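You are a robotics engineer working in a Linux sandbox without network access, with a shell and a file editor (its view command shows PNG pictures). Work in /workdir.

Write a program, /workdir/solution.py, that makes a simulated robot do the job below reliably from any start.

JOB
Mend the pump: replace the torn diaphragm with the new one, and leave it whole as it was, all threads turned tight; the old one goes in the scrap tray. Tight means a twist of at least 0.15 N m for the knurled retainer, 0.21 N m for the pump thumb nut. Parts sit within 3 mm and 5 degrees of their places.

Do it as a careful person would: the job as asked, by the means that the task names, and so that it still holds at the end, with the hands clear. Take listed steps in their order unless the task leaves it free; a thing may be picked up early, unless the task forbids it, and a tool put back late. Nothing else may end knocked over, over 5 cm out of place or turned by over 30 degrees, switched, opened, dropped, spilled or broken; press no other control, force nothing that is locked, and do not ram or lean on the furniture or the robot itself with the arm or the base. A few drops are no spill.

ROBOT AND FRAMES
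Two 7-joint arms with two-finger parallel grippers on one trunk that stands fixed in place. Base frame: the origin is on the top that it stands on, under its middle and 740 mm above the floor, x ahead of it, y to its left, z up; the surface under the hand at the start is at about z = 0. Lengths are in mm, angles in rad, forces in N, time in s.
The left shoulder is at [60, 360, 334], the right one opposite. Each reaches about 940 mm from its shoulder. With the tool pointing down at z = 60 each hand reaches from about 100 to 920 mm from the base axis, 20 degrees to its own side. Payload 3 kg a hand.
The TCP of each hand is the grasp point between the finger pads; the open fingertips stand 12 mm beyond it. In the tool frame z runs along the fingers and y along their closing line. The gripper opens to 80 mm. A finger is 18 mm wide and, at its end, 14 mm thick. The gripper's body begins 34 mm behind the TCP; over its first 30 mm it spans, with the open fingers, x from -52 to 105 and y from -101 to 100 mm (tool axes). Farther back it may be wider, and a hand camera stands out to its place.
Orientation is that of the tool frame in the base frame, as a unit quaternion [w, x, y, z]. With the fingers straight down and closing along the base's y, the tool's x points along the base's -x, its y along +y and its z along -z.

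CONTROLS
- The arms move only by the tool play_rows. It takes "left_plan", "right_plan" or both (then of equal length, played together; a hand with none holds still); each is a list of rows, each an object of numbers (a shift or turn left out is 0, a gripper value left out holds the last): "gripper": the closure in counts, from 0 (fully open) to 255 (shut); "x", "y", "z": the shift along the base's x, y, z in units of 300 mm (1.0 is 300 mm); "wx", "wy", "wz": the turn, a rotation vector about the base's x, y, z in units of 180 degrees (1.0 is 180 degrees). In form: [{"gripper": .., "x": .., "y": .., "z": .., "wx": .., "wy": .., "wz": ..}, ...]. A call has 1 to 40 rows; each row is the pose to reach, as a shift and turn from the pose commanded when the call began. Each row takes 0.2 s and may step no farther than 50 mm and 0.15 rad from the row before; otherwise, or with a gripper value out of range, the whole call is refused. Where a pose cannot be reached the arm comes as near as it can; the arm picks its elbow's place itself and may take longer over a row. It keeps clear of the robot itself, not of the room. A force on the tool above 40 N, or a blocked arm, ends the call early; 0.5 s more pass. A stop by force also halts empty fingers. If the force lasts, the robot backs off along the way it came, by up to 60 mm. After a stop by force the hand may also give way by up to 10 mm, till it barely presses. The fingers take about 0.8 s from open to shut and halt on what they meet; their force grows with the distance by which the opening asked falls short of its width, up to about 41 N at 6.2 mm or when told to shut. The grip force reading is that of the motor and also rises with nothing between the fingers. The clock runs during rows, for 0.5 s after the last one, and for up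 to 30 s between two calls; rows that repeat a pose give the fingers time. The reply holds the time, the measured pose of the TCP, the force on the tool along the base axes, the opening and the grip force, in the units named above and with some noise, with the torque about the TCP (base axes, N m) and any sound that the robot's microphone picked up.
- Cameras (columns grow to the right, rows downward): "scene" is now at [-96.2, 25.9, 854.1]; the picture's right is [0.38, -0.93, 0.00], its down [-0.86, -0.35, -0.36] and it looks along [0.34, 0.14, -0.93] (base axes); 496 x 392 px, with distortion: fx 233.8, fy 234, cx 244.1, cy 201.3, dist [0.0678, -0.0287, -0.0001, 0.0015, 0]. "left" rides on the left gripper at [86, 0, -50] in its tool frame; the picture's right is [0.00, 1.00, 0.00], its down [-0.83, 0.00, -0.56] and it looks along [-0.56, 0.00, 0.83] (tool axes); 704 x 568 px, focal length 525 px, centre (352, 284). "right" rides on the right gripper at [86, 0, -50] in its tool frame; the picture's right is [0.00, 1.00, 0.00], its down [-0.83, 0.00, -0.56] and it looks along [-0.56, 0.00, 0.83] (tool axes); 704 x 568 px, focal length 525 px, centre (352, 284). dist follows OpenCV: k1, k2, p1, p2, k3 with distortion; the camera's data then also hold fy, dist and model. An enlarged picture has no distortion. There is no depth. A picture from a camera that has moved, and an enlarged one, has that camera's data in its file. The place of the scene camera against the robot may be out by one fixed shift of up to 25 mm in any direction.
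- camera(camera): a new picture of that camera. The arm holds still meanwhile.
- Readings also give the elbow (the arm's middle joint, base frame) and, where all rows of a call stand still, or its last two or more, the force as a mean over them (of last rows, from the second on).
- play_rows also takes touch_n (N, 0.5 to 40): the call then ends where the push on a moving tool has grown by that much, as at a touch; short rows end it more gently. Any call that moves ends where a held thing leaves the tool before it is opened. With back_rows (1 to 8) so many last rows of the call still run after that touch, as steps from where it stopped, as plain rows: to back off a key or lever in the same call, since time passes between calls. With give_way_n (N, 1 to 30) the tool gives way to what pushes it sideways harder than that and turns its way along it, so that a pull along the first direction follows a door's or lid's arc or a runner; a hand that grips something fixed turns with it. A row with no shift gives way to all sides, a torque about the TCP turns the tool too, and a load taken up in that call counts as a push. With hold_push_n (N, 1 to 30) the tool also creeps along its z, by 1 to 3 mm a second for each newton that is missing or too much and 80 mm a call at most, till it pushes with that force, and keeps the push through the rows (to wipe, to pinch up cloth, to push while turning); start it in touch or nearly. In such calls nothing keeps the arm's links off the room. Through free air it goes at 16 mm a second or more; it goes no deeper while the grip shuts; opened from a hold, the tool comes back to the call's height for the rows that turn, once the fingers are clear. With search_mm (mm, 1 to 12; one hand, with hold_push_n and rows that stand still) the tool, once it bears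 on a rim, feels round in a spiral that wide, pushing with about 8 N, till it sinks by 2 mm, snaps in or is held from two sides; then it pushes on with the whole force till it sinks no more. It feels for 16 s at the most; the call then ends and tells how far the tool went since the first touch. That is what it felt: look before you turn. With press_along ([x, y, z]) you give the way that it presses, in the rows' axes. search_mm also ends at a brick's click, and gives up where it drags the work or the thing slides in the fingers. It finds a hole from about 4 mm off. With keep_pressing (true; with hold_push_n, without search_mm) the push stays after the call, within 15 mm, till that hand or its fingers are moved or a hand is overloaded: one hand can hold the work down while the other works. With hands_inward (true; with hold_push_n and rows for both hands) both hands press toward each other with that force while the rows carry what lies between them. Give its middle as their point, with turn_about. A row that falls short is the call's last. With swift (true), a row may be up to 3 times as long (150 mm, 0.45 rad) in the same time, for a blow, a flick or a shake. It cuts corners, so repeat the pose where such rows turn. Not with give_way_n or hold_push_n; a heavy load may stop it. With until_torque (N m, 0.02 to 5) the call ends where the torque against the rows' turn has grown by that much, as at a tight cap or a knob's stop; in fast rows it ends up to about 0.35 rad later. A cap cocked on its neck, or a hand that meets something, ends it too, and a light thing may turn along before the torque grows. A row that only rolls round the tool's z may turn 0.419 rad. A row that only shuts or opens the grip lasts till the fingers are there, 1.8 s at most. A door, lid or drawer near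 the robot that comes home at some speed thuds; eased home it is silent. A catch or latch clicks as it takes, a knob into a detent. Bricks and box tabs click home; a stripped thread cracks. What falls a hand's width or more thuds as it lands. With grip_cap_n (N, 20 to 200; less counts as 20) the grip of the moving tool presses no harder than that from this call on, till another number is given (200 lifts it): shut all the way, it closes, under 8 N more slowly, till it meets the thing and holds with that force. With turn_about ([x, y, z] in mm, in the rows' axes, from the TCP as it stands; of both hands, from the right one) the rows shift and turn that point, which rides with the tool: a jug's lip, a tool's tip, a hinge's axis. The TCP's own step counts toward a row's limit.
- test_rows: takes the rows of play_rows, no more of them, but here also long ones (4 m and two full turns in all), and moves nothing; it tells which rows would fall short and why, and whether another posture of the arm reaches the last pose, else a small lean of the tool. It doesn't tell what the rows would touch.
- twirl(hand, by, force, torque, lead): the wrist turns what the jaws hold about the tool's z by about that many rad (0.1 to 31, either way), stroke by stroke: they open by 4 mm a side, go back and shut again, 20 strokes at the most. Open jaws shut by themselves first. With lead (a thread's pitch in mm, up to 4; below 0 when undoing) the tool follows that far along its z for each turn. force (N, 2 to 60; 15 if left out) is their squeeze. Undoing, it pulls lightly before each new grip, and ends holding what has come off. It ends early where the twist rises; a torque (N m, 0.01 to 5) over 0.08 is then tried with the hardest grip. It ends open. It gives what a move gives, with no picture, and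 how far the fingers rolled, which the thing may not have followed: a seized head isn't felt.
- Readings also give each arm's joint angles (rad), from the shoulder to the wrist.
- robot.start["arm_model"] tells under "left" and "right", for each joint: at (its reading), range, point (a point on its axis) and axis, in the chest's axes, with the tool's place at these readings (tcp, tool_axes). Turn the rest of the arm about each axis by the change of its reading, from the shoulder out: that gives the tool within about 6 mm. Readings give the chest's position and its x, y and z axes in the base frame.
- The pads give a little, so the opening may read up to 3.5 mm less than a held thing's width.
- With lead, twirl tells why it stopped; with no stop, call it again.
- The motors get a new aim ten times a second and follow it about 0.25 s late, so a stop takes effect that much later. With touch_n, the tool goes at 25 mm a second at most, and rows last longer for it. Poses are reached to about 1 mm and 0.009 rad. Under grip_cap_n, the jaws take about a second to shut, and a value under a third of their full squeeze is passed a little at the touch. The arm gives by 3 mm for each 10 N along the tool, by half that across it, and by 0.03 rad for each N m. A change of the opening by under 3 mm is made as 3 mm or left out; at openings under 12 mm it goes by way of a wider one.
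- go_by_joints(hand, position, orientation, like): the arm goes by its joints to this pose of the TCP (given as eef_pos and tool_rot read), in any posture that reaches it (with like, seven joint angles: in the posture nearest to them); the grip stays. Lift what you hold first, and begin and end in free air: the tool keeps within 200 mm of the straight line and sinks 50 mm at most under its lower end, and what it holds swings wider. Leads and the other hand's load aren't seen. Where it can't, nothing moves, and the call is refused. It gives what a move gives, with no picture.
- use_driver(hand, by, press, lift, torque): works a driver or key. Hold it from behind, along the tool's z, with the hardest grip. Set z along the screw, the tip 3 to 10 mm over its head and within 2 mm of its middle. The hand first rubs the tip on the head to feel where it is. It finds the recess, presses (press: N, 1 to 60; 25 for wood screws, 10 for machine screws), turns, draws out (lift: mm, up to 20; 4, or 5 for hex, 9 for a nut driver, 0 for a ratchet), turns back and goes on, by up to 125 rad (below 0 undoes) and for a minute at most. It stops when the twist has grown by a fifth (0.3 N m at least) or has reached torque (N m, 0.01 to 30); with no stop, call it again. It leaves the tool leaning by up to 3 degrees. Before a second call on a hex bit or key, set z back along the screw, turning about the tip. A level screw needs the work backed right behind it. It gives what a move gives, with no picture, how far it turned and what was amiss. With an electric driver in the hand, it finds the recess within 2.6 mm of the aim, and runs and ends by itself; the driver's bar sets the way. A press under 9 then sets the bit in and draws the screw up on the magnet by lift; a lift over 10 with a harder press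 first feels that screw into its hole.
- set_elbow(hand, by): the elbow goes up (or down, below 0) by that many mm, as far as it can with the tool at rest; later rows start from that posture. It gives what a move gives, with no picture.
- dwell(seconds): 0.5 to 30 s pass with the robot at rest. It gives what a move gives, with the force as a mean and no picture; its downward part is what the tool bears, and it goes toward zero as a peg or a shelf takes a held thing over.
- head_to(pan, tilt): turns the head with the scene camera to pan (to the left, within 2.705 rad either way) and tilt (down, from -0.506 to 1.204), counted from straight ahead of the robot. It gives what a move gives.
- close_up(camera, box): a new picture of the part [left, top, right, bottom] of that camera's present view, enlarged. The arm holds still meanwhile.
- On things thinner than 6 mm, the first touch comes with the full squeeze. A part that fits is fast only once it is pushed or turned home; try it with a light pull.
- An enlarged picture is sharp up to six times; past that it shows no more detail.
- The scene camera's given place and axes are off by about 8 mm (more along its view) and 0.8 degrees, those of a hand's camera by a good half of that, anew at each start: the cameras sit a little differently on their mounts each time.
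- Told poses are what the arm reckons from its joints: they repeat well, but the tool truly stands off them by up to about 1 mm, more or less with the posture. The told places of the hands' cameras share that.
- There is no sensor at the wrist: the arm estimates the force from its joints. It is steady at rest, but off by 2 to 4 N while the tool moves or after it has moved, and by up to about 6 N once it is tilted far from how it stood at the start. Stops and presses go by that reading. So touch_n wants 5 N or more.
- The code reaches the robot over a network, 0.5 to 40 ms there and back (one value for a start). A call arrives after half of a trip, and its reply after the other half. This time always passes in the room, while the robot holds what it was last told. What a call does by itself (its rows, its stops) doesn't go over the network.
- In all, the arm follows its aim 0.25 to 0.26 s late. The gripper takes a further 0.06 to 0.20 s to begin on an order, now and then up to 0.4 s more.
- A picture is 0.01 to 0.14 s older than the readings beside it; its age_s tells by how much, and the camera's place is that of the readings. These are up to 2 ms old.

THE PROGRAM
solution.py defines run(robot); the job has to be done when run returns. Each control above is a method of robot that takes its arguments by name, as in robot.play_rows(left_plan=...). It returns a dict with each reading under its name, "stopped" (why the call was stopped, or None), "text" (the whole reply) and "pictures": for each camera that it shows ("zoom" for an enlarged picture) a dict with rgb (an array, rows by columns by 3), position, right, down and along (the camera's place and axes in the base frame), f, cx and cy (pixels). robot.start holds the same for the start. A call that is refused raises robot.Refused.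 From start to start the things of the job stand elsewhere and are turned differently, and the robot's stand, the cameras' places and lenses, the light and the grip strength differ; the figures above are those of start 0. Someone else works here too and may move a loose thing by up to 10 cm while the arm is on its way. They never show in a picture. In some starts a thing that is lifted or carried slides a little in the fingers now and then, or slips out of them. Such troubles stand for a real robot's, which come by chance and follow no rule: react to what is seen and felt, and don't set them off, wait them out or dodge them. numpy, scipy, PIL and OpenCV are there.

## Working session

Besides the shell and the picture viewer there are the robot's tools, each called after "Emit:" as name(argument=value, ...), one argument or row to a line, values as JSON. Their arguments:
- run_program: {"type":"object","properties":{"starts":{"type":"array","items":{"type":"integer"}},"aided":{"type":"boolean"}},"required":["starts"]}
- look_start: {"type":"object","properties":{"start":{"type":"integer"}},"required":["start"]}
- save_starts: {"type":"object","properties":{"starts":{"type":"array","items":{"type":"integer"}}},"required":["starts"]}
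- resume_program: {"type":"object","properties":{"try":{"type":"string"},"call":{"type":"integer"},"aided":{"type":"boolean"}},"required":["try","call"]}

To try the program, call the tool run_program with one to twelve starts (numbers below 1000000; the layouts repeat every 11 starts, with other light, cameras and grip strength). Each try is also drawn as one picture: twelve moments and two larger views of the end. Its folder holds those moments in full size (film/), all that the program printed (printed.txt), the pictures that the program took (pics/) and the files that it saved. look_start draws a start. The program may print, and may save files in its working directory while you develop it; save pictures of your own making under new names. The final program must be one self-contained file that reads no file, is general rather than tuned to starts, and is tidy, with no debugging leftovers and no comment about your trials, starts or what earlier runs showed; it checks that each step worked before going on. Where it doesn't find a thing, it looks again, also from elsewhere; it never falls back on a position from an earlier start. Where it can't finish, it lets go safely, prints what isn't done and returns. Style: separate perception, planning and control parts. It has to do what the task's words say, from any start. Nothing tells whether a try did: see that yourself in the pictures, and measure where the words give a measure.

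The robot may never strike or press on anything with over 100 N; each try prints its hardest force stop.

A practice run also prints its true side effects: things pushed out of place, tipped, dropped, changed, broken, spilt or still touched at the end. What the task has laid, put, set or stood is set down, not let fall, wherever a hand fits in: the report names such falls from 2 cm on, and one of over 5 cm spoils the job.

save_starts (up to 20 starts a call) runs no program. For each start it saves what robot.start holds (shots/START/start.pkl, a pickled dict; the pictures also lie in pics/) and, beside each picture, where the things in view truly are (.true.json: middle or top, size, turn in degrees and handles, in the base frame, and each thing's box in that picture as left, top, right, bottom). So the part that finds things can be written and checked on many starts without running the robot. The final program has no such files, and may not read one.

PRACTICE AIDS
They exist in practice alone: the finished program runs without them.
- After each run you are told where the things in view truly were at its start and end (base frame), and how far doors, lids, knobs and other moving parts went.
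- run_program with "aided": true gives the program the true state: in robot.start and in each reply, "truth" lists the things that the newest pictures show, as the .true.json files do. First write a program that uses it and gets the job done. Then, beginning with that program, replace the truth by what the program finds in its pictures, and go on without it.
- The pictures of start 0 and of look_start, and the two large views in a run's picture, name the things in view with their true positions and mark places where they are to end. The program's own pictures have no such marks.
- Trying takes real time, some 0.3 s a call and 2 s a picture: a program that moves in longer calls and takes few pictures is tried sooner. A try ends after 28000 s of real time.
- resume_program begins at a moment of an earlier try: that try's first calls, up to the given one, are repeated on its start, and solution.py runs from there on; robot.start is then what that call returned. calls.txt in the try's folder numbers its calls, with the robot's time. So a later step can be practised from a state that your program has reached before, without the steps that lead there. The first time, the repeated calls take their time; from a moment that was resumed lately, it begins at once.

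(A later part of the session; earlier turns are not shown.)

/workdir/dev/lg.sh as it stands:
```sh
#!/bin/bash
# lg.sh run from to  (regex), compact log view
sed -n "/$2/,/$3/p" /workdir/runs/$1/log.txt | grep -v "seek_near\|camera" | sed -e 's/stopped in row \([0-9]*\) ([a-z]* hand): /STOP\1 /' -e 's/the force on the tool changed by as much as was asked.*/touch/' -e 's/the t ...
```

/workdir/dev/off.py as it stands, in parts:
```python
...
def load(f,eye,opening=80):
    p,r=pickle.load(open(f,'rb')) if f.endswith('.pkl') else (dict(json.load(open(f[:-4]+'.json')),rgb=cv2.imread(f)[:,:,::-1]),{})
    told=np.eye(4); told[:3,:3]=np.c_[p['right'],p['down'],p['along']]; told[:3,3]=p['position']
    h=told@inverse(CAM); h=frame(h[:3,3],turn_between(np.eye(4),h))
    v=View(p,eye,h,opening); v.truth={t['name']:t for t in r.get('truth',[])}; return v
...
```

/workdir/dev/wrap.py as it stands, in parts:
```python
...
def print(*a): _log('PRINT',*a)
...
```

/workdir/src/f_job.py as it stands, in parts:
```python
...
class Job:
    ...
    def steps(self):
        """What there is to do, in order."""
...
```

```bash
cd /workdir && cat > dev/st.py <<'EOF'
import sys,re,glob
for d in sorted(glob.glob('/workdir/runs/%s_start*'%sys.argv[1]),key=lambda d:int(d.split('start')[-1])):
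    L=open(d+'/log.txt').read().split('\n'); steps=[]; 
    for l in L:
        m=re.match(r'\s*([\d.]+) STEP (\d+)',l)
        if m: steps.append([int(m.group(2)),float(m.group(1)),[]])
        elif steps: steps[-1][2].append(l)
    out=[]
    for k,(i,t,ls) in enumerate(steps):
        if i<10: continue
        dur=(steps[k+1][1] if k+1<len(steps) else float(ls[-2].split()[0]))-t
        s='%d:%.0f'%(i,dur)
        st=''.join(re.findall(r' start (\w)',' '.join(ls))); ti=re.findall(r'tighten (\w)\w* turns (\S+)',' '.join(ls)); h=sum(' hold ' in l for l in ls)
        if st: s+=' s'+st
        if ti: s+=' '+','.join(a+b[:-1] for a,b in ti)
        if h>2: s+=' h%d'%h
        out.append(s)
    print(d.split('start')[-1],' | '.join(out))
EOF
python3 dev/st.py 026; dev/lg.sh 026_start12 "STEP 16" "STEP 17" 125 | awk 'NR>11' | head -90
```

```text
11 10:30 | 11:189 sT T6.1 | 12:36 | 13:33 | 14:30 | 15:31 | 16:218 sT F4.0,F6.0,T6.1 | 17:232 sT F5.4,F5.5,F5.6,T5.7 | 18:22 T6.4 | 19:31 T6.4 | 20:98
12 10:32 | 11:159 sT T6.0 | 12:36 | 13:35 | 14:33 | 15:29 | 16:157 sT F6.1,T6.2 | 17:199 sT F5.8,F5.8,T5.8 | 18:24 T6.4 | 19:24 T6.4 | 20:113
13 10:33 | 11:172 sT T6.0 | 12:34 | 13:31 | 14:34 | 15:35 | 16:141 sT T6.2 | 17:264 sT F5.6,F5.6,F5.7,F5.7,T5.8 | 18:25 T6.4 | 19:30 T6.4 | 20:85
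14 10:28 | 11:237 sT T6.0 | 12:35 | 13:31 | 14:30 | 15:29 | 16:166 sT F6.2,T6.2 | 17:164 sT F5.9,T5.9 | 18:22 T6.4 | 19:24 T6.4 | 20:85
15 10:28 | 11:81
16 10:34 | 11:169 sT T6.0 | 12:33 | 13:31 | 14:33 | 15:29 | 16:160 sT F1.5,T6.2 | 17:288 sT F4.7,F5.3,F5.4,F5.5,F5.5,T5.6 | 18:18 T6.4 | 19:29 T6.4 | 20:81
17 10:34 | 11:162 sT T6.1 | 12:35 | 13:54 | 14:30 | 15:29 | 16:162 sT F6.1,T6.2 | 17:362 sT F3.8,F4.1,F4.2,F5.0,F5.2,F5.3,F5.3,T5.5 | 18:25 T6.4 | 19:18 T6.4 | 20:50
18 10:28 | 11:174 sT T6.0 | 12:62
19 10:32 | 11:194 sT F0.4,T5.9 | 12:33 | 13:32 | 14:30 | 15:29 | 16:196 sT F4.8,F5.9,T6.0 | 17:137 sT T6.0 | 18:21 T6.4 | 19:17 T6.4 | 20:16
20 10:28 | 11:168 sT T6.2 | 12:33 | 13:31 | 14:30 | 15:29 | 16:138 sT T6.2 | 17:124 sT T5.9 | 18:31 T6.4 | 19:19 T6.4 | 20:104
21 
 956.6 #468 r 19 [187.9 143.1 170.7] y30.6 t0.2 F [-1.0 -0.3 -1.0] Tz 0.07 w 27.8 
 957.5 #469 r 2 [189.5 143.3 168.4] y30.5 t0.2 F [0.3 -0.1 -0.5] Tz 0.07 w 27.8 
 960.0 #470 r 10 t [189.1 143.3 155.7] y30.5 t0.2 F [-1.3 -0.6 -0.6] Tz 0.11 w 27.8 STOP10 touch
 960.7 #471 r 1 [189.1 143.3 155.5] y30.5 t0.2 F [-1.9 -2.5 3.7] Tz 0.08 w 27.8 
 963.2 #472 r 10 [188.6 141.9 152.9] y30.6 t0.3 F [-3.4 -4.8 -0.8] Tz 0.1 w 27.8 
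 964.3 #473 r 2 t [188.6 141.9 152.9] y30.6 t0.3 F [-1.6 -3.2 0.9] Tz 0.13 w 27.8 STOP2 touch
 965.0 #474 r 1 [188.6 141.9 152.9] y30.6 t0.3 F [-2.4 -5.4 6.2] Tz 0.12 w 27.8 
 967.1 #475 r 8 [190.3 142.7 152.3] y-141.5 t0.2 F [0.5 -4.9 4.3] Tz 0.05 w 27.8 
 967.8 #476 r 1 [190.3 142.7 152.4] y-141.5 t0.2 F [2.1 -0.3 -7.7] Tz 0.06 w 27.8 
 967.8 start True turns 0.48
 971.8 #477 r 13 [189.8 142.5 153.6] y30.5 t0.2 F [0.4 -2.4 -0.6] Tz 0.13 w 27.8 
 973.9 #478 r 8 u [189.0 141.9 152.8] y-141.7 t0.1 F [-1.0 -4.4 0.8] Tz 0.05 w 27.8 
 977.6 #479 r 13 [189.8 142.6 152.9] y30.6 t0.2 F [2.2 -1.2 -0.2] Tz 0.04 w 28.1 
 979.7 #480 r 8 u [188.9 141.9 152.1] y-141.7 t0.2 F [-2.3 -2.7 -0.6] Tz -0.02 w 28.1 
 984.2 #481 r 13 [189.7 142.5 152.4] y30.7 t0.1 F [0.4 0.3 -0.9] Tz -0.02 w 28.1 
 986.7 #482 r 8 u [189.0 141.7 151.9] y-141.7 t0.1 F [-1.6 -2.1 -0.3] Tz 0.06 w 27.8 
 991.0 #483 r 13 [189.5 142.1 152.0] y30.5 t0.3 F [-0.2 1.3 -0.4] Tz 0.09 w 27.8 
 993.1 #484 r 8 u [189.0 141.7 151.4] y-141.5 t0.3 F [-1.4 1.2 -1.0] Tz 0.03 w 27.8 
 997.2 #485 r 13 [188.9 142.1 151.2] y30.4 t0.4 F [-1.0 -0.9 -0.9] Tz 0.14 w 27.8 
 999.4 #486 r 8 u [189.7 142.5 150.5] y-141.5 t0.2 F [-1.6 1.2 -0.5] Tz 0.09 w 27.8 
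 1003.9 #487 r 13 [189.8 142.5 150.3] y30.2 t0.2 F [-0.1 -0.1 -0.2] Tz 0.04 w 27.8 
 1006.0 #488 r 8 u [188.9 141.9 149.7] y-141.5 t0.1 F [-1.7 1.2 -0.2] Tz 0.11 w 27.8 
 1009.9 #489 r 13 [189.2 142.1 149.5] y30.5 t0.2 F [-0.9 1.8 -0.2] Tz 0.04 w 28.1 
 1012.0 #490 r 8 u [189.4 142.3 148.9] y-141.4 t0.4 F [-1.0 0.5 -0.5] Tz 0.03 w 28.1 
 1016.0 #491 r 13 [189.4 142.3 149.1] y30.3 t0.1 F [-2.5 2.4 -1.7] Tz 0.03 w 28.1 
 1018.1 #492 r 8 u [189.2 142.1 148.6] y-141.6 t0.3 F [-1.0 0.4 -1.2] Tz 0.02 w 28.1 
 1022.9 #493 r 13 [189.3 141.9 148.3] y30.6 t0.2 F [-0.7 1.3 -0.4] Tz 0.16 w 27.8 
 1025.0 #494 r 8 u [189.5 142.5 147.8] y-141.7 t0.3 F [0.7 0.0 -1.0] Tz 0.05 w 27.8 
 1029.6 #495 r 13 [189.6 142.6 148.0] y30.6 t0.2 F [0.1 -0.2 -0.1] Tz 0.02 w 27.8 
 1031.8 #496 r 8 u [189.1 142.2 147.4] y-141.8 t0.0 F [-1.2 1.0 -1.6] Tz 0.05 w 27.8 
 1035.7 #497 r 13 [189.4 142.0 146.9] y30.5 t0.2 F [-1.9 2.0 -0.8] Tz 0.14 w 27.8 
 1040.4 #498 r 21 u [189.0 141.8 146.4] y-141.4 t0.0 F [-0.2 -1.4 -0.8] Tz 0.09 w 27.8 
 1044.2 #499 r 13 [189.1 141.9 146.6] y30.6 t0.2 F [-0.4 2.1 -0.2] Tz 0.11 w 27.8 
 1049.3 #500 r 21 u [189.4 142.2 146.0] y-121.8 t0.2 F [-2.4 0.6 -0.2] Tz 0.04 w 27.8 STOP20 torque
 1051.7 #501 r 8 [189.1 142.3 146.0] y-55.1 t0.1 F [0.0 1.1 -0.9] Tz 0.01 w 37.7 
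 1052.8 #502 r 1 [189.1 142.4 146.0] y-55.1 t0.1 F [0.9 1.5 -1.2] Tz 0.0 w 27.8 
 1053.5 #503 r 1 [189.2 142.4 146.0] y-55.8 t0.1 F [-0.9 0.4 -1.8] Tz 0.18 w 27.8 
 1054.2 #504 r 1 [189.2 142.4 146.0] y-56.5 t0.1 F [0.0 1.3 -1.1] Tz 0.18 w 27.8 
 1054.9 #505 r 1 [189.2 142.4 146.0] y-57.6 t0.1 F [-0.5 -0.3 0.4] Tz 0.29 w 27.8 
 1055.6 #506 r 1 [189.2 142.4 146.0] y-58.3 t0.2 F [0.9 0.1 -0.5] Tz 0.22 w 27.8 
 1056.3 #507 r 1 [189.2 142.4 146.0] y-59.0 t0.3 F [0.5 -1.5 0.8] Tz 0.25 w 27.8 
 1057.1 #508 r 1 [189.2 142.4 146.0] y-59.7 t0.2 F [-0.1 0.5 -1.5] Tz 0.21 w 27.8 
 1057.8 #509 r 1 [189.2 142.4 146.0] y-60.9 t0.2 F [-1.0 -0.8 0.0] Tz 0.3 w 27.8 
 1058.5 #510 r 1 [189.2 142.4 146.0] y-61.5 t0.3 F [-0.2 0.0 -0.9] Tz 0.26 w 27.8 
 1059.2 #511 r 1 [189.1 142.4 146.0] y-62.4 t0.3 F [-0.5 0.9 -2.0] Tz 0.35 w 27.8 
 1059.9 #512 r 1 [189.1 142.5 146.0] y-63.5 t0.3 F [-0.3 0.6 -1.0] Tz 0.25 w 27.8 
 1060.8 #513 r 1 [189.1 142.5 145.9] y-64.0 t0.3 F [-1.1 0.0 -1.1] Tz 0.01 w 37.7 
 1062.0 #514 r 1 [189.1 142.5 145.9] y-64.0 t0.3 F [-0.5 0.1 -0.9] Tz 0.07 w 27.8 
 1062.7 #515 r 1 [189.1 142.5 145.9] y-64.2 t0.3 F [-0.6 0.1 -1.2] Tz 0.18 w 27.8 
 1063.4 #516 r 1 [189.1 142.6 145.9] y-65.3 t0.3 F [-0.9 -3.0 1.6] Tz 0.28 w 27.8 
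 1064.1 #517 r 1 [189.1 142.6 145.9] y-65.9 t0.3 F [0.1 -0.6 -0.5] Tz 0.28 w 27.8 
 1064.8 #518 r 1 [189.1 142.6 145.9] y-66.7 t0.3 F [-0.6 0.6 -0.4] Tz 0.3 w 27.8 
 1065.5 #519 r 1 [189.1 142.6 145.9] y-67.4 t0.5 F [-1.4 -0.8 -0.3] Tz 0.28 w 27.8 
 1066.3 #520 r 1 [189.1 142.6 145.9] y-68.5 t0.3 F [-1.5 -0.1 -1.3] Tz 0.34 w 27.8 
 1067.0 #521 r 1 [189.2 142.6 145.9] y-69.1 t0.3 F [-0.2 -1.6 0.3] Tz 0.29 w 27.8 
 1067.7 #522 r 1 [189.2 142.6 145.9] y-70.0 t0.4 F [0.8 -0.1 -2.0] Tz 0.33 w 27.8 
 1068.4 #523 r 1 [189.2 142.6 145.9] y-70.9 t0.1 F [0.8 0.9 -1.0] Tz 0.31 w 27.8 
 1069.1 #524 r 1 [189.2 142.6 145.9] y-72.0 t0.1 F [0.8 1.2 -0.3] Tz 0.4 w 27.8 
 1070.0 #525 r 1 [189.2 142.6 145.9] y-72.5 t0.1 F [-0.3 0.8 -0.4] Tz 0.14 w 37.7 
 1071.0 #526 r 1 [188.9 142.5 147.0] y-72.4 t0.1 F [-0.7 0.5 0.0] Tz 0.18 w 27.8 
 1071.7 #527 r 1 [188.9 142.5 147.1] y-73.0 t0.1 F [0.9 0.0 -1.2] Tz 0.32 w 27.8 
 1072.4 #528 r 1 [188.9 142.5 147.1] y-73.7 t0.1 F [0.5 1.3 -1.3] Tz 0.26 w 27.8 
 1073.1 #529 r 1 [188.9 142.5 147.1] y-74.6 t0.1 F [-0.7 1.0 -1.4] Tz 0.29 w 27.8 
 1073.8 #530 r 1 [188.9 142.5 147.0] y-75.3 t0.1 F [-2.6 -2.4 -0.3] Tz 0.32 w 27.8 
 1074.5 #531 r 1 [188.9 142.5 147.0] y-76.4 t0.1 F [-0.6 -2.0 0.7] Tz 0.31 w 27.8 
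 1075.3 #532 r 1 [188.9 142.5 147.0] y-77.0 t0.1 F [0.7 1.3 -0.3] Tz 0.34 w 27.8 
 1076.0 #533 r 1 [188.9 142.5 147.0] y-77.9 t0.3 F [1.6 2.8 -1.3] Tz 0.26 w 27.8 
 1076.7 #534 r 1 [188.9 142.5 147.0] y-78.8 t0.1 F [1.5 2.9 -1.0] Tz 0.33 w 27.8 
 1077.4 #535 r 1 [188.9 142.5 147.0] y-79.6 t0.1 F [0.8 0.2 -1.7] Tz 0.33 w 27.8 
 1078.1 #536 r 1 [188.9 142.5 147.0] y-80.6 t0.1 F [2.3 2.6 -0.6] Tz 0.27 w 27.8 
 1079.0 #537 r 1 [188.6 142.2 146.8] y-81.1 t0.1 F [-1.3 -0.1 -0.6] Tz 0.06 w 37.7 
 1079.0 tighten False turns 6.16
 1082.2 #538 r 11 [189.0 142.1 146.5] y30.9 t0.2 F [0.5 2.2 -1.0] Tz 0.23 w 28.1 
 1084.2 #539 r 21 u [189.0 142.3 146.4] y-2.1 t0.3 F [0.5 1.2 -2.6] Tz -0.12 w 27.8 STOP6 torque
 1086.3 #540 r 7 [189.0 142.2 146.2] y-55.4 t0.3 F [0.3 -1.1 -1.4] Tz 0.08 w 37.7 
 1087.2 #541 r 1 [189.1 142.3 146.3] y-55.0 t0.2 F [0.7 -0.4 -1.3] Tz 0.06 w 27.8 
 1087.9 #542 r 1 [189.1 142.3 146.3] y-55.5 t0.3 F [0.5 -1.3 -1.5] Tz 0.33 w 27.8 
 1088.6 #543 r 1 [189.1 142.3 146.3] y-56.2 t0.3 F [0.9 -0.9 -0.9] Tz 0.38 w 27.8 
 1089.3 #544 r 1 [189.1 142.3 146.3] y-57.2 t0.3 F [0.3 0.6 -0.8] Tz 0.45 w 27.8 
 1090.3 #545 r 1 [189.1 142.3 146.2] y-57.7 t0.3 F [-0.4 0.9 -0.4] Tz 0.07 w 37.7 
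 1090.3 tighten True turns 6.25
 1090.3 do_up None turns 6.40
 1090.3 inspect thumb nut
 1093.8 #546 r 15 [188.5 142.6 226.6] y30.9 t0.1 F [-1.2 0.8 -1.5] Tz -0.02 w 37.7 
 1093.8 expect pump [213.1 106.7 0.0] y-55.6 t0.0 TRUTH [213.8 106.3 0.0] y-56 t0 
 1093.8 STEP 17 fit the thumb nut cpu 43
```

```bash
cd /workdir && dev/lg.sh 026_start17 "STEP 17" "STEP 18" 125 | awk 'NR>11' | grep -v " r 1 \[" | head -70; grep -c . runs/026_start17/calls.txt;  python3 - <<'EOF'
import json,glob
f=sorted(glob.glob('/workdir/runs/026_start17/pics/*right.json'))[-3]
print(f,list(json.load(open(f)).keys()))
import os; print([x for x in os.listdir('/workdir/runs/026_start17/pics')][-5:])
EOF
```

```text
 1140.3 fit thumb nut
 1144.5 #570 r 18 [237.1 70.7 170.5] y27.1 t0.1 F [-1.2 -1.0 -0.6] Tz -0.15 w 28.1 
 1145.4 #571 r 2 [237.0 70.6 168.5] y27.7 t0.1 F [-2.5 -0.2 -1.9] Tz -0.16 w 28.1 
 1147.9 #572 r 10 t [236.7 70.6 155.4] y27.7 t0.1 F [-0.9 -1.3 -1.1] Tz -0.01 w 28.1 STOP10 touch
 1151.2 #574 r 10 [236.7 69.6 153.1] y27.7 t0.2 F [-2.4 -3.5 -1.4] Tz 0.05 w 27.7 
 1152.3 #575 r 2 t [236.7 69.6 153.1] y27.7 t0.2 F [-0.8 -0.2 -1.9] Tz 0.07 w 27.7 STOP2 touch
 1155.2 #577 r 8 [237.0 70.1 152.5] y-144.4 t0.2 F [-3.2 -3.1 5.4] Tz 0.15 w 27.7 
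 1155.9 start True turns 0.48
 1159.9 #579 r 13 [236.7 69.7 153.2] y27.5 t0.1 F [0.1 -2.7 1.2] Tz -0.09 w 28.1 
 1162.1 #580 r 8 u [237.1 69.9 152.7] y-144.6 t0.1 F [-1.5 0.0 0.7] Tz -0.13 w 28.1 
 1166.0 #581 r 13 [236.9 69.8 152.5] y27.4 t0.2 F [-2.3 -1.8 -1.6] Tz 0.16 w 28.1 
 1168.2 #582 r 8 u [237.1 70.0 152.0] y-144.6 t0.1 F [-2.0 -1.3 0.3] Tz 0.02 w 28.1 
 1172.2 #583 r 13 [237.1 69.8 151.7] y27.7 t0.2 F [-2.2 -1.5 -2.9] Tz -0.11 w 28.1 
 1174.3 #584 r 8 u [236.8 69.6 151.2] y-144.5 t0.1 F [-1.2 -0.6 0.2] Tz -0.36 w 28.1 
 1178.3 #585 r 13 [237.4 70.1 151.1] y27.5 t0.3 F [-3.6 -1.0 0.1] Tz -0.06 w 27.7 
 1180.4 #586 r 8 u [236.6 69.8 150.6] y-144.5 t0.3 F [-1.3 1.1 -1.5] Tz -0.1 w 27.7 
 1184.2 #587 r 13 [236.9 69.9 150.5] y27.5 t0.3 F [-2.2 0.0 0.2] Tz 0.01 w 28.1 
 1186.3 #588 r 8 u [237.0 69.8 150.1] y-144.4 t0.2 F [0.7 -0.7 -0.2] Tz -0.29 w 28.1 
 1191.0 #589 r 13 [237.2 69.8 150.0] y27.4 t0.4 F [-2.1 -0.8 -0.7] Tz 0.05 w 27.7 
 1193.1 #590 r 8 u [236.6 69.9 149.3] y-144.5 t0.3 F [-1.6 -2.2 -0.7] Tz -0.18 w 27.7 
 1197.1 #591 r 13 [236.8 70.1 149.5] y27.7 t0.2 F [-0.2 -0.2 -1.9] Tz -0.18 w 28.1 
 1200.0 #592 r 8 u [236.8 70.1 149.0] y-144.8 t0.0 F [-1.9 1.5 -0.8] Tz -0.09 w 28.1 
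 1203.9 #593 r 13 [237.2 70.0 148.8] y27.4 t0.2 F [-1.3 0.0 -1.1] Tz -0.28 w 28.1 
 1204.9 #594 r 8 u [237.2 69.9 148.7] y7.3 t0.3 F [-0.6 -0.4 -1.5] Tz -0.01 w 28.1 STOP3 torque
 1207.3 #595 r 8 [236.3 69.6 149.5] y-59.0 t0.1 F [-2.4 -0.9 -1.3] Tz 0.02 w 38.3 
 1235.2 tighten False turns 3.87
 1238.5 #632 r 11 [236.5 69.6 149.1] y26.9 t0.2 F [-2.7 -1.5 -1.3] Tz -0.22 w 28.1 
 1240.9 #633 r 8 u [236.8 70.1 148.8] y-72.4 t0.2 F [-3.5 -1.3 -1.3] Tz -0.09 w 28.1 STOP6 torque
 1242.7 #634 r 5 [236.7 70.1 148.6] y-59.0 t0.2 F [-1.2 0.6 -1.8] Tz -0.11 w 38.3 
 1270.5 tighten False turns 4.15
 1274.1 #671 r 11 [237.2 69.8 148.3] y26.9 t0.2 F [-2.0 -2.5 -0.8] Tz -0.25 w 28.1 
 1275.3 #672 r 8 u [237.2 69.8 148.1] y-13.8 t0.0 F [-0.3 1.6 -0.4] Tz -0.13 w 28.1 STOP3 torque
 1277.4 #673 r 7 [237.2 70.0 148.9] y-58.8 t0.1 F [-2.7 -0.8 -0.6] Tz -0.18 w 38.0 
 1305.5 tighten False turns 4.26
 1308.8 #710 r 11 [236.3 69.6 148.6] y27.1 t0.1 F [-0.8 -0.7 -0.6] Tz -0.04 w 28.1 
 1311.3 #711 r 8 u [237.3 70.2 148.1] y-145.0 t0.1 F [3.0 -0.1 0.1] Tz 0.03 w 28.1 
 1315.1 #712 r 13 [236.6 69.6 148.1] y27.1 t0.1 F [-0.8 -0.5 -1.4] Tz -0.19 w 28.1 
 1317.6 #713 r 8 u [236.8 70.1 147.9] y-64.7 t0.3 F [-1.9 1.6 0.2] Tz -0.08 w 28.1 STOP6 torque
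 1319.5 #714 r 5 [236.9 69.8 147.6] y-58.7 t0.3 F [0.0 -1.6 -1.4] Tz 0.02 w 38.3 
 1347.8 tighten False turns 5.00
 1351.7 #751 r 11 [237.0 69.7 147.8] y27.1 t0.3 F [-2.3 -2.1 0.5] Tz -0.09 w 27.7 
 1353.9 #752 r 8 u [237.0 69.6 147.5] y-80.0 t0.2 F [-1.6 -0.2 -1.1] Tz 0.1 w 27.7 STOP7 torque
 1356.0 #753 r 5 [236.2 69.8 147.2] y-58.6 t0.1 F [-2.3 -0.4 -0.7] Tz 0.02 w 38.0 
 1388.0 tighten False turns 5.29
 1392.0 #790 r 11 [236.8 69.7 147.1] y27.4 t0.1 F [-2.8 1.2 -1.4] Tz -0.05 w 27.7 
 1393.6 #791 r 21 u [236.8 69.8 147.1] y-0.7 t0.2 F [-1.6 2.1 -2.1] Tz -0.01 w 27.7 STOP4 torque
 1395.7 #792 r 7 [237.1 69.8 146.8] y-58.8 t0.2 F [-2.7 0.4 0.0] Tz 0.01 w 38.0 
 1423.4 tighten False turns 5.37
 1426.6 #825 r 10 [237.2 69.9 146.8] y27.2 t0.2 F [-1.4 -1.5 1.9] Tz 0.12 w 27.7 
 1427.5 #826 r 21 u [237.3 69.9 146.7] y21.3 t0.3 F [-1.4 0.0 -1.1] Tz -0.05 w 27.7 STOP3 torque
 1429.9 #827 r 8 [236.7 70.4 147.4] y-58.6 t0.5 F [0.0 0.8 -0.7] Tz 0.08 w 38.0 
 1458.1 tighten False turns 5.39
 1461.5 #864 r 11 [236.9 69.6 147.6] y27.4 t0.2 F [0.4 -0.2 -1.4] Tz 0.04 w 28.1 
 1464.3 #865 r 21 u [236.8 69.8 147.5] y-23.7 t0.1 F [-0.7 0.5 -1.0] Tz -0.11 w 28.1 STOP8 torque
 1466.2 #866 r 6 [236.9 69.9 147.2] y-58.5 t0.3 F [-0.6 0.7 -2.1] Tz 0.06 w 38.0 
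 1482.2 tighten True turns 5.53
 1482.2 do_up None turns 6.40
 1482.2 inspect thumb nut
 1486.0 #887 r 16 [237.3 70.4 226.3] y27.7 t0.2 F [-3.1 -0.5 -2.2] Tz -0.17 w 38.0 
 1486.0 expect pump [214.0 107.9 0.0] y-58.6 t0.0 TRUTH [213.8 107.6 0.0] y-59 t0 
 1486.0 STEP 18 check the twist of the thumb nut cpu 46
949
/workdir/runs/026_start17/pics/975_right.json ['position', 'right', 'down', 'along', 'f', 'cx', 'cy', 'age_s']
['133_right.png', '168_right.png', '000_right.json', '482_right.png', '439_right.json']
```

```bash
cd /workdir && cat > dev/tz.py <<'EOF'
import sys,re
# print tighten sequences compactly: yaw change and Tz
for run in sys.argv[1:]:
    L=open('/workdir/runs/%s/log.txt'%run).read().split('\n'); seq=[]
    for l in L:
        m=re.search(r'play r (\d+) (\w*) *\[.*?\] y(\S+) .* Tz (\S+) w (\S+)',l)
        if 'STEP' in l: step=l.split()[2]
        if m:
            n,y,tz,w=int(m.group(1)),float(m.group(3)),float(m.group(4)),float(m.group(5))
            if n>1: seq=['(%d)'%round(tz*100)]; y0=y
            else: seq.append(('%d' if w<32 else '|%d|')%round(tz*100)); y1=y
        m=re.search(r'tighten (\w)\w* turns (\S+)',l)
        if m: print(run[-2:],step,m.group(1),m.group(2),'%.0fdeg'%(y0-y1),' '.join(seq))
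EOF
python3 dev/tz.py 026_start{17,16,19,13,20}
```

```text
17 11 T 6.14 1deg (-17) -6 21 |-9|
17 16 F 6.17 18deg (-21) -13 0 19 |0| 7 5 1 -12 -1 -8 3 10 3 1 -5 |-23| -17 0 1 -7 -4 -6 0 -6 20 |1|
17 16 T 6.22 13deg (-17) -7 4 11 19 19 29 |5| 8 23 25 28 31 28 30 20 14 11 13 |-22|
17 17 F 3.87 26deg (2) -3 3 -1 -20 -9 -14 -11 -15 -21 -14 -12 |-14| -14 -11 -5 5 6 5 -5 -7 -20 -17 -30 |-31| -30 -12 -2 -3 -9 -4 -10 -4 -22 -22 -10 |-11|
17 17 F 4.15 26deg (-11) -10 -4 -3 -11 -7 -2 -12 -15 -21 -12 -8 |-10| -10 -15 -6 -5 -8 -20 -23 -20 -19 -4 -9 |-9| -7 3 -9 -12 -17 -17 -21 -25 -7 -11 -13 |-13|
17 17 F 4.26 26deg (-18) -15 -3 3 -2 0 -7 1 -3 -2 -8 -19 |-22| -22 -23 -9 -8 0 1 12 1 1 2 10 |8| 7 14 5 -14 6 -1 -2 -9 -11 -24 -24 |-24|
17 17 F 5.00 26deg (2) 6 -7 -5 -2 9 8 6 -5 4 2 16 |9| 14 9 4 -7 -6 -6 -1 -7 -1 -2 4 |2| 1 -5 2 -2 -12 1 10 19 -8 2 -4 |-6|
17 17 F 5.29 26deg (2) 12 10 8 14 15 4 3 12 9 10 5 |-3| -2 8 15 30 19 32 27 31 4 5 10 |2| 5 9 9 10 4 6 13 13 11 4 11 |5|
17 17 F 5.37 22deg (1) 0 4 2 17 20 18 41 |13| 12 26 22 22 11 20 11 16 21 22 21 |0| 6 22 21 14 13 8 18 7 19 8 4 |-9|
17 17 F 5.39 26deg (8) 8 11 13 22 8 19 18 13 20 10 26 |3| 0 16 25 15 24 29 17 21 33 31 30 |13| 17 29 35 29 31 31 39 20 3 -4 4 |-10|
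17 17 T 5.53 14deg (6) -1 26 22 31 21 10 6 9 13 27 30 |10| 4 32 46 31 37 43 49 |8|
17 18 T 6.40 8deg (23) 21 30 25 40 45 57 49 57 45 44 55 |6|
17 19 T 6.40 2deg (3) -11 36 35 43 |7|
16 11 T 6.00 9deg (-21) -20 2 9 5 -10 -10 -7 -7 9 -3 16 |-11|
16 16 F 1.54 26deg (-6) -10 -4 -3 -3 -4 0 -4 -5 -2 -11 -6 |-8| -9 -2 -9 -8 2 5 1 -4 3 4 7 |5| 4 10 13 8 7 6 6 7 -1 4 2 |-1|
16 16 T 6.28 3deg (-11) -1 -3 9 15 30 |-6|
16 17 F 4.77 26deg (2) 5 11 3 -2 -4 2 2 9 9 8 8 |1| -1 1 3 0 2 1 0 -1 -2 -2 3 |-2| -5 -2 0 1 -2 -8 1 -3 -5 -3 -1 |-7|
16 17 F 5.38 26deg (-15) -6 -11 -13 -5 -3 -1 5 8 8 15 12 |0| 4 2 -5 0 2 12 5 5 6 10 10 |2| 8 -2 10 8 3 7 8 10 8 16 17 |9|
16 17 F 5.42 25deg (10) 12 18 17 12 9 9 12 17 14 21 21 |7| 13 18 21 23 16 14 9 6 10 7 9 |-3| -2 7 9 12 9 9 10 14 19 12 7 |-2|
16 17 F 5.50 26deg (-13) -14 2 4 3 10 7 11 12 6 9 8 |-10| -7 11 21 12 11 6 8 6 -1 -3 2 |-13| -7 7 7 5 3 13 14 13 14 22 24 |1|
16 17 F 5.53 21deg (-13) -19 8 3 13 16 13 15 22 22 20 21 |0| -1 18 21 23 26 23 20 17 25 13 13 |-13| -11 10 16 20 26 |-2|
16 17 T 5.60 9deg (-13) -3 5 12 18 7 17 23 23 15 23 26 |-6|
16 18 T 6.40 1deg (-10) 3 19 43 |4|
16 19 T 6.40 12deg (0) 1 13 23 19 27 21 10 9 4 8 8 |-7| -4 7 20 23 39 |9|
19 11 F 0.44 26deg (2) 6 2 9 9 6 1 -3 -5 0 -1 0 |-1| -2 -4 -4 -8 -5 -5 -6 -6 -6 -3 4 |2| 2 5 8 5 10 8 7 11 12 9 4 |3|
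19 11 T 5.96 4deg (11) 12 31 24 37 43 |14|
19 16 F 4.84 26deg (3) 4 5 11 6 9 -3 -2 -2 -3 2 4 |2| 2 3 2 4 4 9 4 6 2 1 0 |0| 1 3 3 -3 1 -2 -4 -1 4 1 2 |1|
19 16 F 5.96 26deg (4) 6 14 5 5 3 -4 -2 4 5 9 13 |4| 11 13 17 13 9 10 8 18 20 23 19 |9| 10 20 21 17 19 18 23 15 14 18 6 |-6|
19 16 T 6.00 8deg (-7) -10 6 13 13 13 14 19 28 24 26 26 |-4|
19 17 T 6.01 16deg (-1) 4 12 20 17 22 27 17 32 24 25 29 |5| 8 31 34 24 35 38 38 39 48 |-7|
19 18 T 6.40 5deg (-3) -2 16 4 9 17 31 35 |5|
19 19 T 6.40 1deg (9) 7 47 |7|
13 11 T 6.02 5deg (6) 4 21 22 25 21 33 39 |6|
13 16 T 6.26 12deg (-2) -3 6 14 21 34 |10| 8 25 18 34 31 34 32 29 34 40 36 |4|
13 17 F 5.67 26deg (-3) -11 2 12 5 12 14 11 20 22 4 -5 |-13| -13 -3 9 -7 3 8 -3 8 -5 3 15 |0| -3 0 14 5 10 15 13 6 20 14 10 |-1|
13 17 F 5.69 22deg (-7) -5 13 -4 -1 -1 14 19 -13 6 0 -9 |16| 12 11 17 -6 -8 9 2 6 -10 -17 -23 |-17| -24 -2 -11 -5 18 5 25 |12|
13 17 F 5.73 26deg (-2) -7 -2 -5 4 10 3 9 16 8 5 5 |4| 1 12 9 5 10 7 2 13 10 3 13 |7| 14 9 4 1 -8 8 6 3 12 -3 1 |-3|
13 17 F 5.79 25deg (-5) 8 10 19 -1 8 -2 -2 22 2 -4 -8 |-6| -3 4 12 1 15 20 20 8 26 18 21 |4| 20 27 20 9 24 26 16 24 28 34 25 |0|
13 17 T 5.80 3deg (-13) -8 7 10 14 10 29 |-4|
13 18 T 6.40 8deg (9) 0 19 11 6 18 16 14 26 21 27 33 |-5|
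13 19 T 6.40 10deg (0) 3 17 16 20 20 19 28 23 32 18 21 |0| 3 28 19 43 |5|
20 11 T 6.29 6deg (-5) -5 8 7 20 23 13 13 34 |-6|
20 16 T 6.22 17deg (-1) -2 2 15 5 22 19 17 15 27 25 28 |1| 2 12 11 26 25 28 27 16 7 16 15 |-21|
20 17 T 5.96 4deg (-14) -17 14 9 5 12 29 |-12|
20 18 T 6.40 15deg (-9) 11 6 24 25 3 21 21 9 -15 12 7 |3| 11 6 12 20 19 28 31 38 44 |-6|
20 19 T 6.40 4deg (0) -5 5 -3 23 39 |8|
```

```bash
cd /workdir && dev/lg.sh 026_start21 "STEP 1 " "END" 175 | awk 'NR>22' | head -60
```

```text
 151.2 #56 r 21 [221.0 79.1 154.1] y-2.5 t0.3 F [-2.3 -0.9 -1.1] Tz 0.01 w 28.1 
 151.9 #57 r 1 [221.1 78.9 157.0] y-2.5 t0.4 F [-1.2 -1.1 -0.6] Tz -0.02 w 28.1 
 151.9 undo None turns 0.00
 151.9 took [0.0 0.0 -15.0] y0.0 t0.0
 153.0 #58 r 3 [220.6 79.1 185.5] y-2.5 t0.1 F [-2.5 0.1 -1.7] Tz -0.19 w 28.1 
 153.0 park thumb nut
 158.7 #60 r 20 [287.3 -99.2 95.5] y-89.7 t0.1 F [-1.9 -1.2 1.0] Tz 0.16 w 19.9 STOP20 the held thing left the tool; the commanded pose is now th ['heard: thud']
 158.7 PRINT Trouble: the thumb nut slipped out of the fingers.
 158.7 recover thumb nut
 160.1 #61 r 2 [287.2 -99.3 95.5] y-89.7 t0.1 F [-1.9 -1.1 1.0] Tz 0.13 w 41.7 
 162.0 #62 r 7 [287.3 -99.5 185.0] y-89.7 t0.1 F [-1.8 -0.4 -2.9] Tz -0.05 w 41.7 
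 162.0 review_pump thumb nut
 165.7 #64 r 16 [221.8 78.7 226.1] y-2.5 t0.1 F [-1.0 -2.7 -0.7] Tz 0.06 w 41.7 
 165.7 locate thumb nut
 171.5 #67 r 21 [302.3 -53.2 322.0] y-133.9 t25.2 F [-1.5 1.9 -0.6] Tz 0.26 w 41.7 
 173.8 #68 r 9 [330.6 -99.2 355.5] y180.0 t34.0 F [-2.8 0.0 -1.1] Tz 0.06 w 41.7 
 177.4 #71 r 14 [285.4 -107.6 358.0] y-103.2 t25.7 F [0.3 1.6 1.2] Tz 0.05 w 41.7 
 181.4 #74 r 16 [123.9 -99.5 318.3] y179.8 t0.1 F [-2.3 -0.6 -1.3] Tz 0.18 w 41.7 
 186.0 #77 r 19 [322.4 -8.4 344.6] y68.6 t11.4 F [-2.8 -0.9 -0.3] Tz 0.11 w 41.7 
 190.8 #80 r 20 [410.2 -19.2 355.4] y179.9 t33.9 F [-2.7 -0.4 0.8] Tz 0.09 w 41.7 
 194.3 #83 r 14 [365.3 -27.9 358.0] y-103.4 t25.8 F [-0.6 1.3 0.6] Tz 0.08 w 41.7 
 198.3 #86 r 16 [203.7 -19.3 318.1] y179.8 t0.2 F [-1.1 -1.2 0.9] Tz -0.03 w 41.7 
 203.3 #89 r 21 [325.0 35.7 334.4] y-29.1 t6.8 F [-3.1 0.6 0.0] Tz 0.17 w 41.7 
 206.9 #90 r 15 [402.3 71.7 344.2] y68.9 t11.3 F [-2.1 -0.6 -1.2] Tz 0.08 w 41.7 
 211.9 #93 r 21 [407.2 -76.0 351.1] y-77.8 t24.6 F [-1.0 0.8 -2.1] Tz 0.1 w 41.7 
 215.6 #94 r 16 [410.3 -179.7 356.0] y179.9 t34.0 F [-3.7 0.6 -0.8] Tz 0.0 w 41.7 
 219.2 #97 r 14 [365.6 -187.4 357.7] y-103.2 t25.9 F [-0.1 0.1 -1.1] Tz -0.02 w 41.7 
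 223.1 #100 r 16 [203.4 -179.5 318.4] y179.9 t0.1 F [0.7 0.5 0.0] Tz 0.12 w 41.7 
 228.1 #103 r 21 [324.9 -124.3 334.3] y-28.9 t6.8 F [-3.8 1.6 -1.1] Tz 0.16 w 41.7 
 231.6 #104 r 15 [402.6 -88.6 345.0] y68.8 t11.5 F [-2.2 -1.2 -0.3] Tz 0.03 w 41.7 
 236.6 #107 r 21 [313.0 -95.0 351.2] y-77.9 t24.8 F [0.6 1.4 -0.3] Tz 0.1 w 41.7 
 240.3 #108 r 16 [250.3 -99.6 355.7] y179.9 t34.1 F [-0.4 2.8 1.9] Tz 0.27 w 41.7 
 243.9 #111 r 14 [205.2 -107.8 358.1] y-103.3 t25.7 F [0.3 1.0 -0.4] Tz 0.09 w 41.7 
 247.9 #114 r 16 [43.5 -99.2 318.1] y179.8 t0.3 F [-0.6 -0.7 0.0] Tz 0.06 w 41.7 
 247.9 find thumb nut [204.4 6.1 16.0] y-89.7 t0.0 TRUTH [283.0 -89.0 -5.0] y-159 t90 [-2.4 -0.4 -0.5]
 247.9 pick_up thumb nut
 251.8 #117 r 16 [204.6 6.0 160.2] y-89.8 t0.1 F [-1.7 -0.3 1.3] Tz 0.05 w 41.7 
 252.5 #118 r 1 [204.4 6.0 160.1] y-89.8 t0.2 F [-1.8 -0.4 1.2] Tz 0.07 w 41.7 
 252.5 PRINT Trouble: the thumb nut is not as expected.
 252.5 recover thumb nut
 253.7 #120 r 2 [204.5 6.0 160.1] y-89.8 t0.2 F [-1.8 -0.3 1.3] Tz 0.05 w 64.0 
 254.8 #121 r 3 [204.4 6.0 184.8] y-89.8 t0.0 F [-3.3 1.1 -1.6] Tz 0.03 w 64.0 
 254.8 review_pump thumb nut
 258.2 #123 r 14 [221.0 78.6 225.9] y-2.4 t0.3 F [-1.6 -2.8 0.5] Tz 0.06 w 64.0 
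 258.2 locate thumb nut
 263.9 #126 r 21 [240.2 24.9 321.7] y-134.3 t25.3 F [-2.6 1.8 -1.6] Tz 0.19 w 64.0 
 266.2 #127 r 9 [247.3 6.1 355.5] y180.0 t34.2 F [-4.0 3.1 -0.3] Tz 0.3 w 64.0 
 266.2 find thumb nut [223.1 -17.6 0.0] y-89.7 t0.0 TRUTH [283.0 -89.0 -5.0] y-159 t90 [-2.4 -0.4 -0.5]
 266.2 pick_up thumb nut
 271.0 #130 r 20 [223.0 -17.4 159.8] y-89.6 t0.3 F [-2.1 -0.2 1.2] Tz 0.1 w 64.0 
 272.1 #131 r 1 [223.1 -17.5 159.7] y-89.6 t0.2 F [-2.7 1.2 0.7] Tz 0.05 w 41.7 
 272.1 PRINT Trouble: the thumb nut is not as expected.
 272.1 recover thumb nut
 273.4 #133 r 2 [223.1 -17.5 159.7] y-89.6 t0.2 F [-2.7 1.1 0.7] Tz 0.05 w 64.0 
 274.6 #134 r 3 [223.4 -18.0 185.4] y-89.6 t0.2 F [-2.8 -0.1 -3.9] Tz 0.03 w 64.0 
 274.6 review_pump thumb nut
 277.9 #136 r 14 [221.9 78.6 226.2] y-2.6 t0.2 F [-0.8 -0.5 -0.2] Tz 0.01 w 64.0 
 277.9 locate thumb nut
 283.7 #139 r 21 [254.6 7.4 321.9] y-134.0 t25.4 F [-1.1 1.5 -1.6] Tz 0.18 w 64.0 
 286.0 #140 r 9 [266.4 -17.2 355.7] y180.0 t34.3 F [-1.9 1.8 -1.5] Tz 0.13 w 64.0 
```

```bash
cd /workdir && dev/lg.sh 026_start14 "STEP 7 " "STEP 8" 175 | awk '/undo/{f=1} f' | head -42; dev/lg.sh 026_start14 "STEP 11 " " start " 175 | head -62
```

```text
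 486.9 undo None turns 0.00
 486.9 took [0.0 0.0 -15.0] y0.0 t0.0
 488.0 #200 r 7 [214.0 96.3 146.1] y-18.4 t0.2 F [-0.8 -0.7 0.1] Tz -0.05 w 17.6 STOP4 the held thing left the tool; the commanded pose is now the 
 488.0 PRINT Trouble: the retainer slipped out of the fingers.
 488.0 recover retainer
 489.1 #201 r 2 [213.9 96.3 146.2] y-18.3 t0.2 F [-0.8 -0.9 0.2] Tz -0.04 w 39.6 
 490.5 #202 r 4 [213.9 95.9 184.5] y-18.3 t0.2 F [0.8 -1.1 0.3] Tz -0.13 w 39.6 
 490.5 review_pump retainer
 491.4 #204 r 2 [215.4 96.6 179.2] y-18.3 t0.2 F [-0.8 -1.0 1.2] Tz -0.01 w 39.6 
 491.4 take_off retainer
 493.1 #207 r 2 [214.1 95.3 179.1] y-17.0 t0.2 F [1.2 -0.4 1.3] Tz 0.11 w 39.6 
 493.8 #208 r 1 [214.0 95.3 179.1] y-17.0 t0.2 F [1.2 -0.4 1.3] Tz 0.11 w 39.6 
 493.8 expect pump [213.3 95.5 0.0] y-59.9 t0.0 TRUTH [213.5 96.0 0.0] y-60 t0 
 495.5 #210 r 4 [213.0 95.1 129.0] y-17.0 t0.2 F [-0.1 -1.3 1.0] Tz -0.01 w 39.6 
 499.0 #211 r 15 t [213.4 95.7 99.6] y-17.0 t0.2 F [-0.8 -2.2 1.8] Tz 0.06 w 39.6 
 502.8 #212 r 13 [213.6 96.0 102.9] y-16.7 t0.2 F [2.2 2.6 -1.6] Tz -0.17 w 25.9 
 503.6 #213 r 1 [212.7 95.5 105.8] y-16.4 t0.1 F [1.1 -2.1 -0.7] Tz 0.06 w 25.9 
 503.6 undo None turns 0.00
 503.6 took [0.0 0.0 -15.0] y0.0 t0.0
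 505.5 #214 r 7 [213.4 95.8 185.4] y-16.7 t0.1 F [0.4 -1.8 -1.3] Tz -0.04 w 25.9 
 505.5 park retainer
 511.4 #216 r 21 [495.6 -90.3 94.5] y-89.8 t0.1 F [0.2 -0.1 0.9] Tz 0.0 w 25.9 
 512.2 #217 r 1 [495.6 -90.2 94.8] y-89.8 t0.1 F [0.8 -0.1 1.2] Tz 0.02 w 25.9 
 513.7 #218 r 5 [495.9 -89.7 29.2] y-89.8 t0.1 F [1.3 -1.5 1.3] Tz 0.11 w 25.9 
 516.2 #219 r 9 t [495.8 -89.9 15.1] y-89.8 t0.1 F [-2.2 -1.3 0.8] Tz -0.04 w 25.9 STOP9 touch
 516.9 #220 r 1 [495.9 -89.9 15.0] y-89.8 t0.2 F [-3.4 -2.2 6.1] Tz -0.07 w 25.9 
 518.0 #221 r 2 [495.9 -89.9 14.9] y-89.8 t0.2 F [-1.8 -1.1 0.4] Tz -0.08 w 40.0 
 519.7 #222 r 6 [495.9 -90.1 94.6] y-89.8 t0.0 F [-0.7 -0.1 -1.4] Tz 0.04 w 40.0 
 519.7 expect retainer [495.7 -89.9 0.0] y-89.8 t0.0 TRUTH [496.0 -89.0 0.0] y-57 t0 
 519.7 STEP 8 scrap the torn diaphragm cpu 34
 661.0 STEP 11 fit the retainer cpu 38
 661.0 pick_up retainer
 666.2 #310 r 21 [495.1 -89.8 95.1] y-89.7 t0.3 F [1.1 -1.7 1.1] Tz 0.1 w 64.4 
 667.3 #311 r 1 [495.1 -89.8 95.1] y-89.7 t0.3 F [1.1 -1.7 1.1] Tz 0.11 w 39.6 
 667.3 expect retainer [495.6 -90.0 0.0] y-89.8 t0.0 TRUTH [496.0 -89.0 0.0] y-57 t0 
 668.6 #313 r 4 [495.7 -90.2 44.3] y-89.7 t0.3 F [-1.1 -1.0 0.4] Tz -0.02 w 39.6 
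 672.2 #314 r 15 t [495.1 -89.9 14.5] y-89.7 t0.3 F [0.8 -1.5 1.0] Tz 0.03 w 39.6 
 673.3 #315 r 1 [495.1 -89.9 14.7] y-89.7 t0.3 F [0.8 -1.4 1.5] Tz 0.02 w 25.9 
 673.3 took [0.1 0.0 -14.7] y0.0 t0.0
 674.9 #316 r 13 [495.1 -90.1 101.6] y-89.7 t0.3 F [0.1 -0.1 0.6] Tz -0.1 w 17.6 STOP7 the held thing left the tool; the commanded pose is now the 
 674.9 PRINT Trouble: the retainer slipped out of the fingers.
 674.9 recover retainer
 676.2 #317 r 2 [494.9 -90.2 101.5] y-89.7 t0.1 F [-0.5 -0.4 -0.1] Tz -0.07 w 39.6 
 678.1 #318 r 7 [494.5 -90.1 185.1] y-89.7 t0.3 F [0.1 0.8 -1.5] Tz 0.01 w 39.6 
 678.1 review_pump retainer
 682.1 #320 r 17 [211.0 94.9 179.1] y-17.8 t0.3 F [-0.4 -1.0 -0.1] Tz 0.02 w 39.6 
 682.1 locate retainer
 687.5 #323 r 21 [493.4 -99.1 358.2] y-103.2 t26.0 F [0.7 -1.1 0.0] Tz -0.07 w 39.6 
 687.5 find retainer [483.4 -91.9 0.0] y-89.7 t0.0 TRUTH [485.0 -91.0 0.0] y-58 t0 [-0.6 2.7 2.5]
 687.5 pick_up retainer
 691.7 #326 r 17 [492.7 -113.4 91.3] y-67.0 t17.1 F [-2.4 -1.5 0.5] Tz -0.09 w 39.6 
 692.5 #327 r 1 [492.7 -113.4 91.4] y-67.0 t17.1 F [-2.4 -1.5 0.5] Tz -0.1 w 39.6 
 692.5 expect retainer [484.0 -92.2 0.0] y-89.7 t0.0 TRUTH [485.0 -91.0 0.0] y-58 t0 
 693.8 #329 r 4 [484.1 -91.6 44.6] y-67.0 t17.1 F [1.2 -1.9 0.5] Tz 0.0 w 39.6 
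 697.4 #330 r 15 t [483.9 -92.6 15.2] y-67.0 t17.1 F [1.0 -0.9 0.9] Tz -0.05 w 39.6 
 698.3 #331 r 1 [484.0 -92.6 15.3] y-67.1 t17.2 F [1.0 -1.0 1.5] Tz -0.05 w 25.9 
 698.3 took [4.2 0.0 -14.7] y0.0 t17.2
 701.4 #332 r 13 [483.9 -91.7 185.6] y-67.0 t17.1 F [0.2 -2.1 -3.5] Tz -0.09 w 25.9 
 701.4 fit retainer
 701.4 PRINT Trouble: the retainer is held askew.
 701.4 recover retainer
 701.4 park retainer
 705.1 #334 r 10 [495.6 -114.0 91.3] y-89.9 t16.9 F [0.5 -0.9 -1.4] Tz -0.02 w 25.9 
 706.6 #335 r 5 [496.0 -89.9 29.8] y-89.9 t16.9 F [-0.8 -1.3 -2.3] Tz -0.08 w 25.9 
 709.0 #336 r 9 t [495.9 -90.6 15.3] y-89.9 t16.9 F [1.6 -0.7 0.7] Tz 0.04 w 25.9 STOP9 touch
 709.7 #337 r 1 [496.0 -90.6 15.3] y-89.9 t17.0 F [0.0 -1.3 5.8] Tz 0.04 w 25.9 
 710.8 #338 r 2 [495.7 -90.3 15.3] y-89.8 t17.2 F [1.3 -2.2 -1.1] Tz 0.13 w 40.0 
 712.5 #339 r 6 [495.5 -113.9 91.7] y-90.0 t17.2 F [-0.5 -0.1 -2.0] Tz -0.11 w 40.0 
 712.5 expect retainer [495.4 -90.3 0.0] y-89.9 t0.0 TRUTH [496.0 -90.0 0.0] y-81 t0 
 712.5 review_pump retainer
 717.3 #342 r 21 [211.8 95.1 178.9] y-16.2 t0.3 F [-0.9 -0.9 -0.7] Tz -0.01 w 40.0 
 717.3 pick_up retainer
 722.8 #345 r 21 [495.2 -90.3 95.0] y-89.8 t0.2 F [0.6 -1.3 -0.5] Tz 0.02 w 40.0 
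 723.6 #346 r 1 [495.2 -90.3 94.8] y-89.8 t0.2 F [0.2 -1.4 -0.3] Tz 0.04 w 40.0 
 724.3 #347 r 1 [495.2 -90.3 94.8] y-89.8 t0.2 F [0.1 -1.4 -0.2] Tz 0.03 w 40.0 
 724.3 expect retainer [495.5 -90.3 0.0] y-89.9 t0.0 TRUTH [496.0 -90.0 0.0] y-81 t0 
 725.6 #349 r 4 [495.6 -90.1 45.1] y-89.8 t0.2 F [-1.5 -2.1 1.1] Tz 0.04 w 40.0 
 729.2 #350 r 15 t [495.4 -90.0 14.6] y-89.8 t0.2 F [0.4 -1.7 -0.4] Tz 0.04 w 40.0 
 730.1 #351 r 1 [495.4 -90.0 14.5] y-89.8 t0.2 F [0.3 -2.0 -0.5] Tz 0.0 w 25.9 
 730.1 took [0.4 0.0 -14.5] y0.0 t0.0
 733.2 #352 r 13 [495.4 -90.8 184.7] y-89.8 t0.2 F [0.3 -0.5 -2.0] Tz -0.04 w 25.9 
 733.2 fit retainer
 738.0 #354 r 21 [211.3 94.7 118.2] y-16.1 t0.2 F [-0.3 -0.7 -1.9] Tz 0.05 w 25.9 
 738.9 #355 r 2 [211.4 94.5 116.4] y-16.1 t0.2 F [0.0 -0.9 -1.0] Tz 0.13 w 25.9 
 741.2 #356 r 10 t [212.0 95.7 102.7] y-16.1 t0.2 F [0.9 -0.3 -0.1] Tz 0.04 w 25.9 STOP9 touch
 741.9 #357 r 1 [212.0 95.6 102.7] y-16.1 t0.2 F [2.7 1.8 1.8] Tz 0.06 w 25.9 
 744.5 #358 r 10 [212.0 95.6 102.6] y-16.1 t0.0 F [2.3 0.3 5.0] Tz 0.06 w 25.9 
 745.6 #359 r 2 t [212.0 95.6 102.6] y-16.1 t0.2 F [0.9 -0.1 0.0] Tz 0.06 w 25.9 STOP2 touch
 746.3 #360 r 1 [212.0 95.6 102.6] y-16.1 t0.0 F [2.2 0.3 4.8] Tz 0.05 w 25.9 
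 747.6 #361 r 4 [212.3 95.9 102.4] y-102.3 t0.2 F [2.6 -1.5 4.0] Tz 0.02 w 25.9 
 748.4 #362 r 1 [212.1 95.7 102.4] y-102.3 t0.2 F [4.5 4.0 -9.5] Tz 0.08 w 25.9 
 748.4 start True turns 0.24
```

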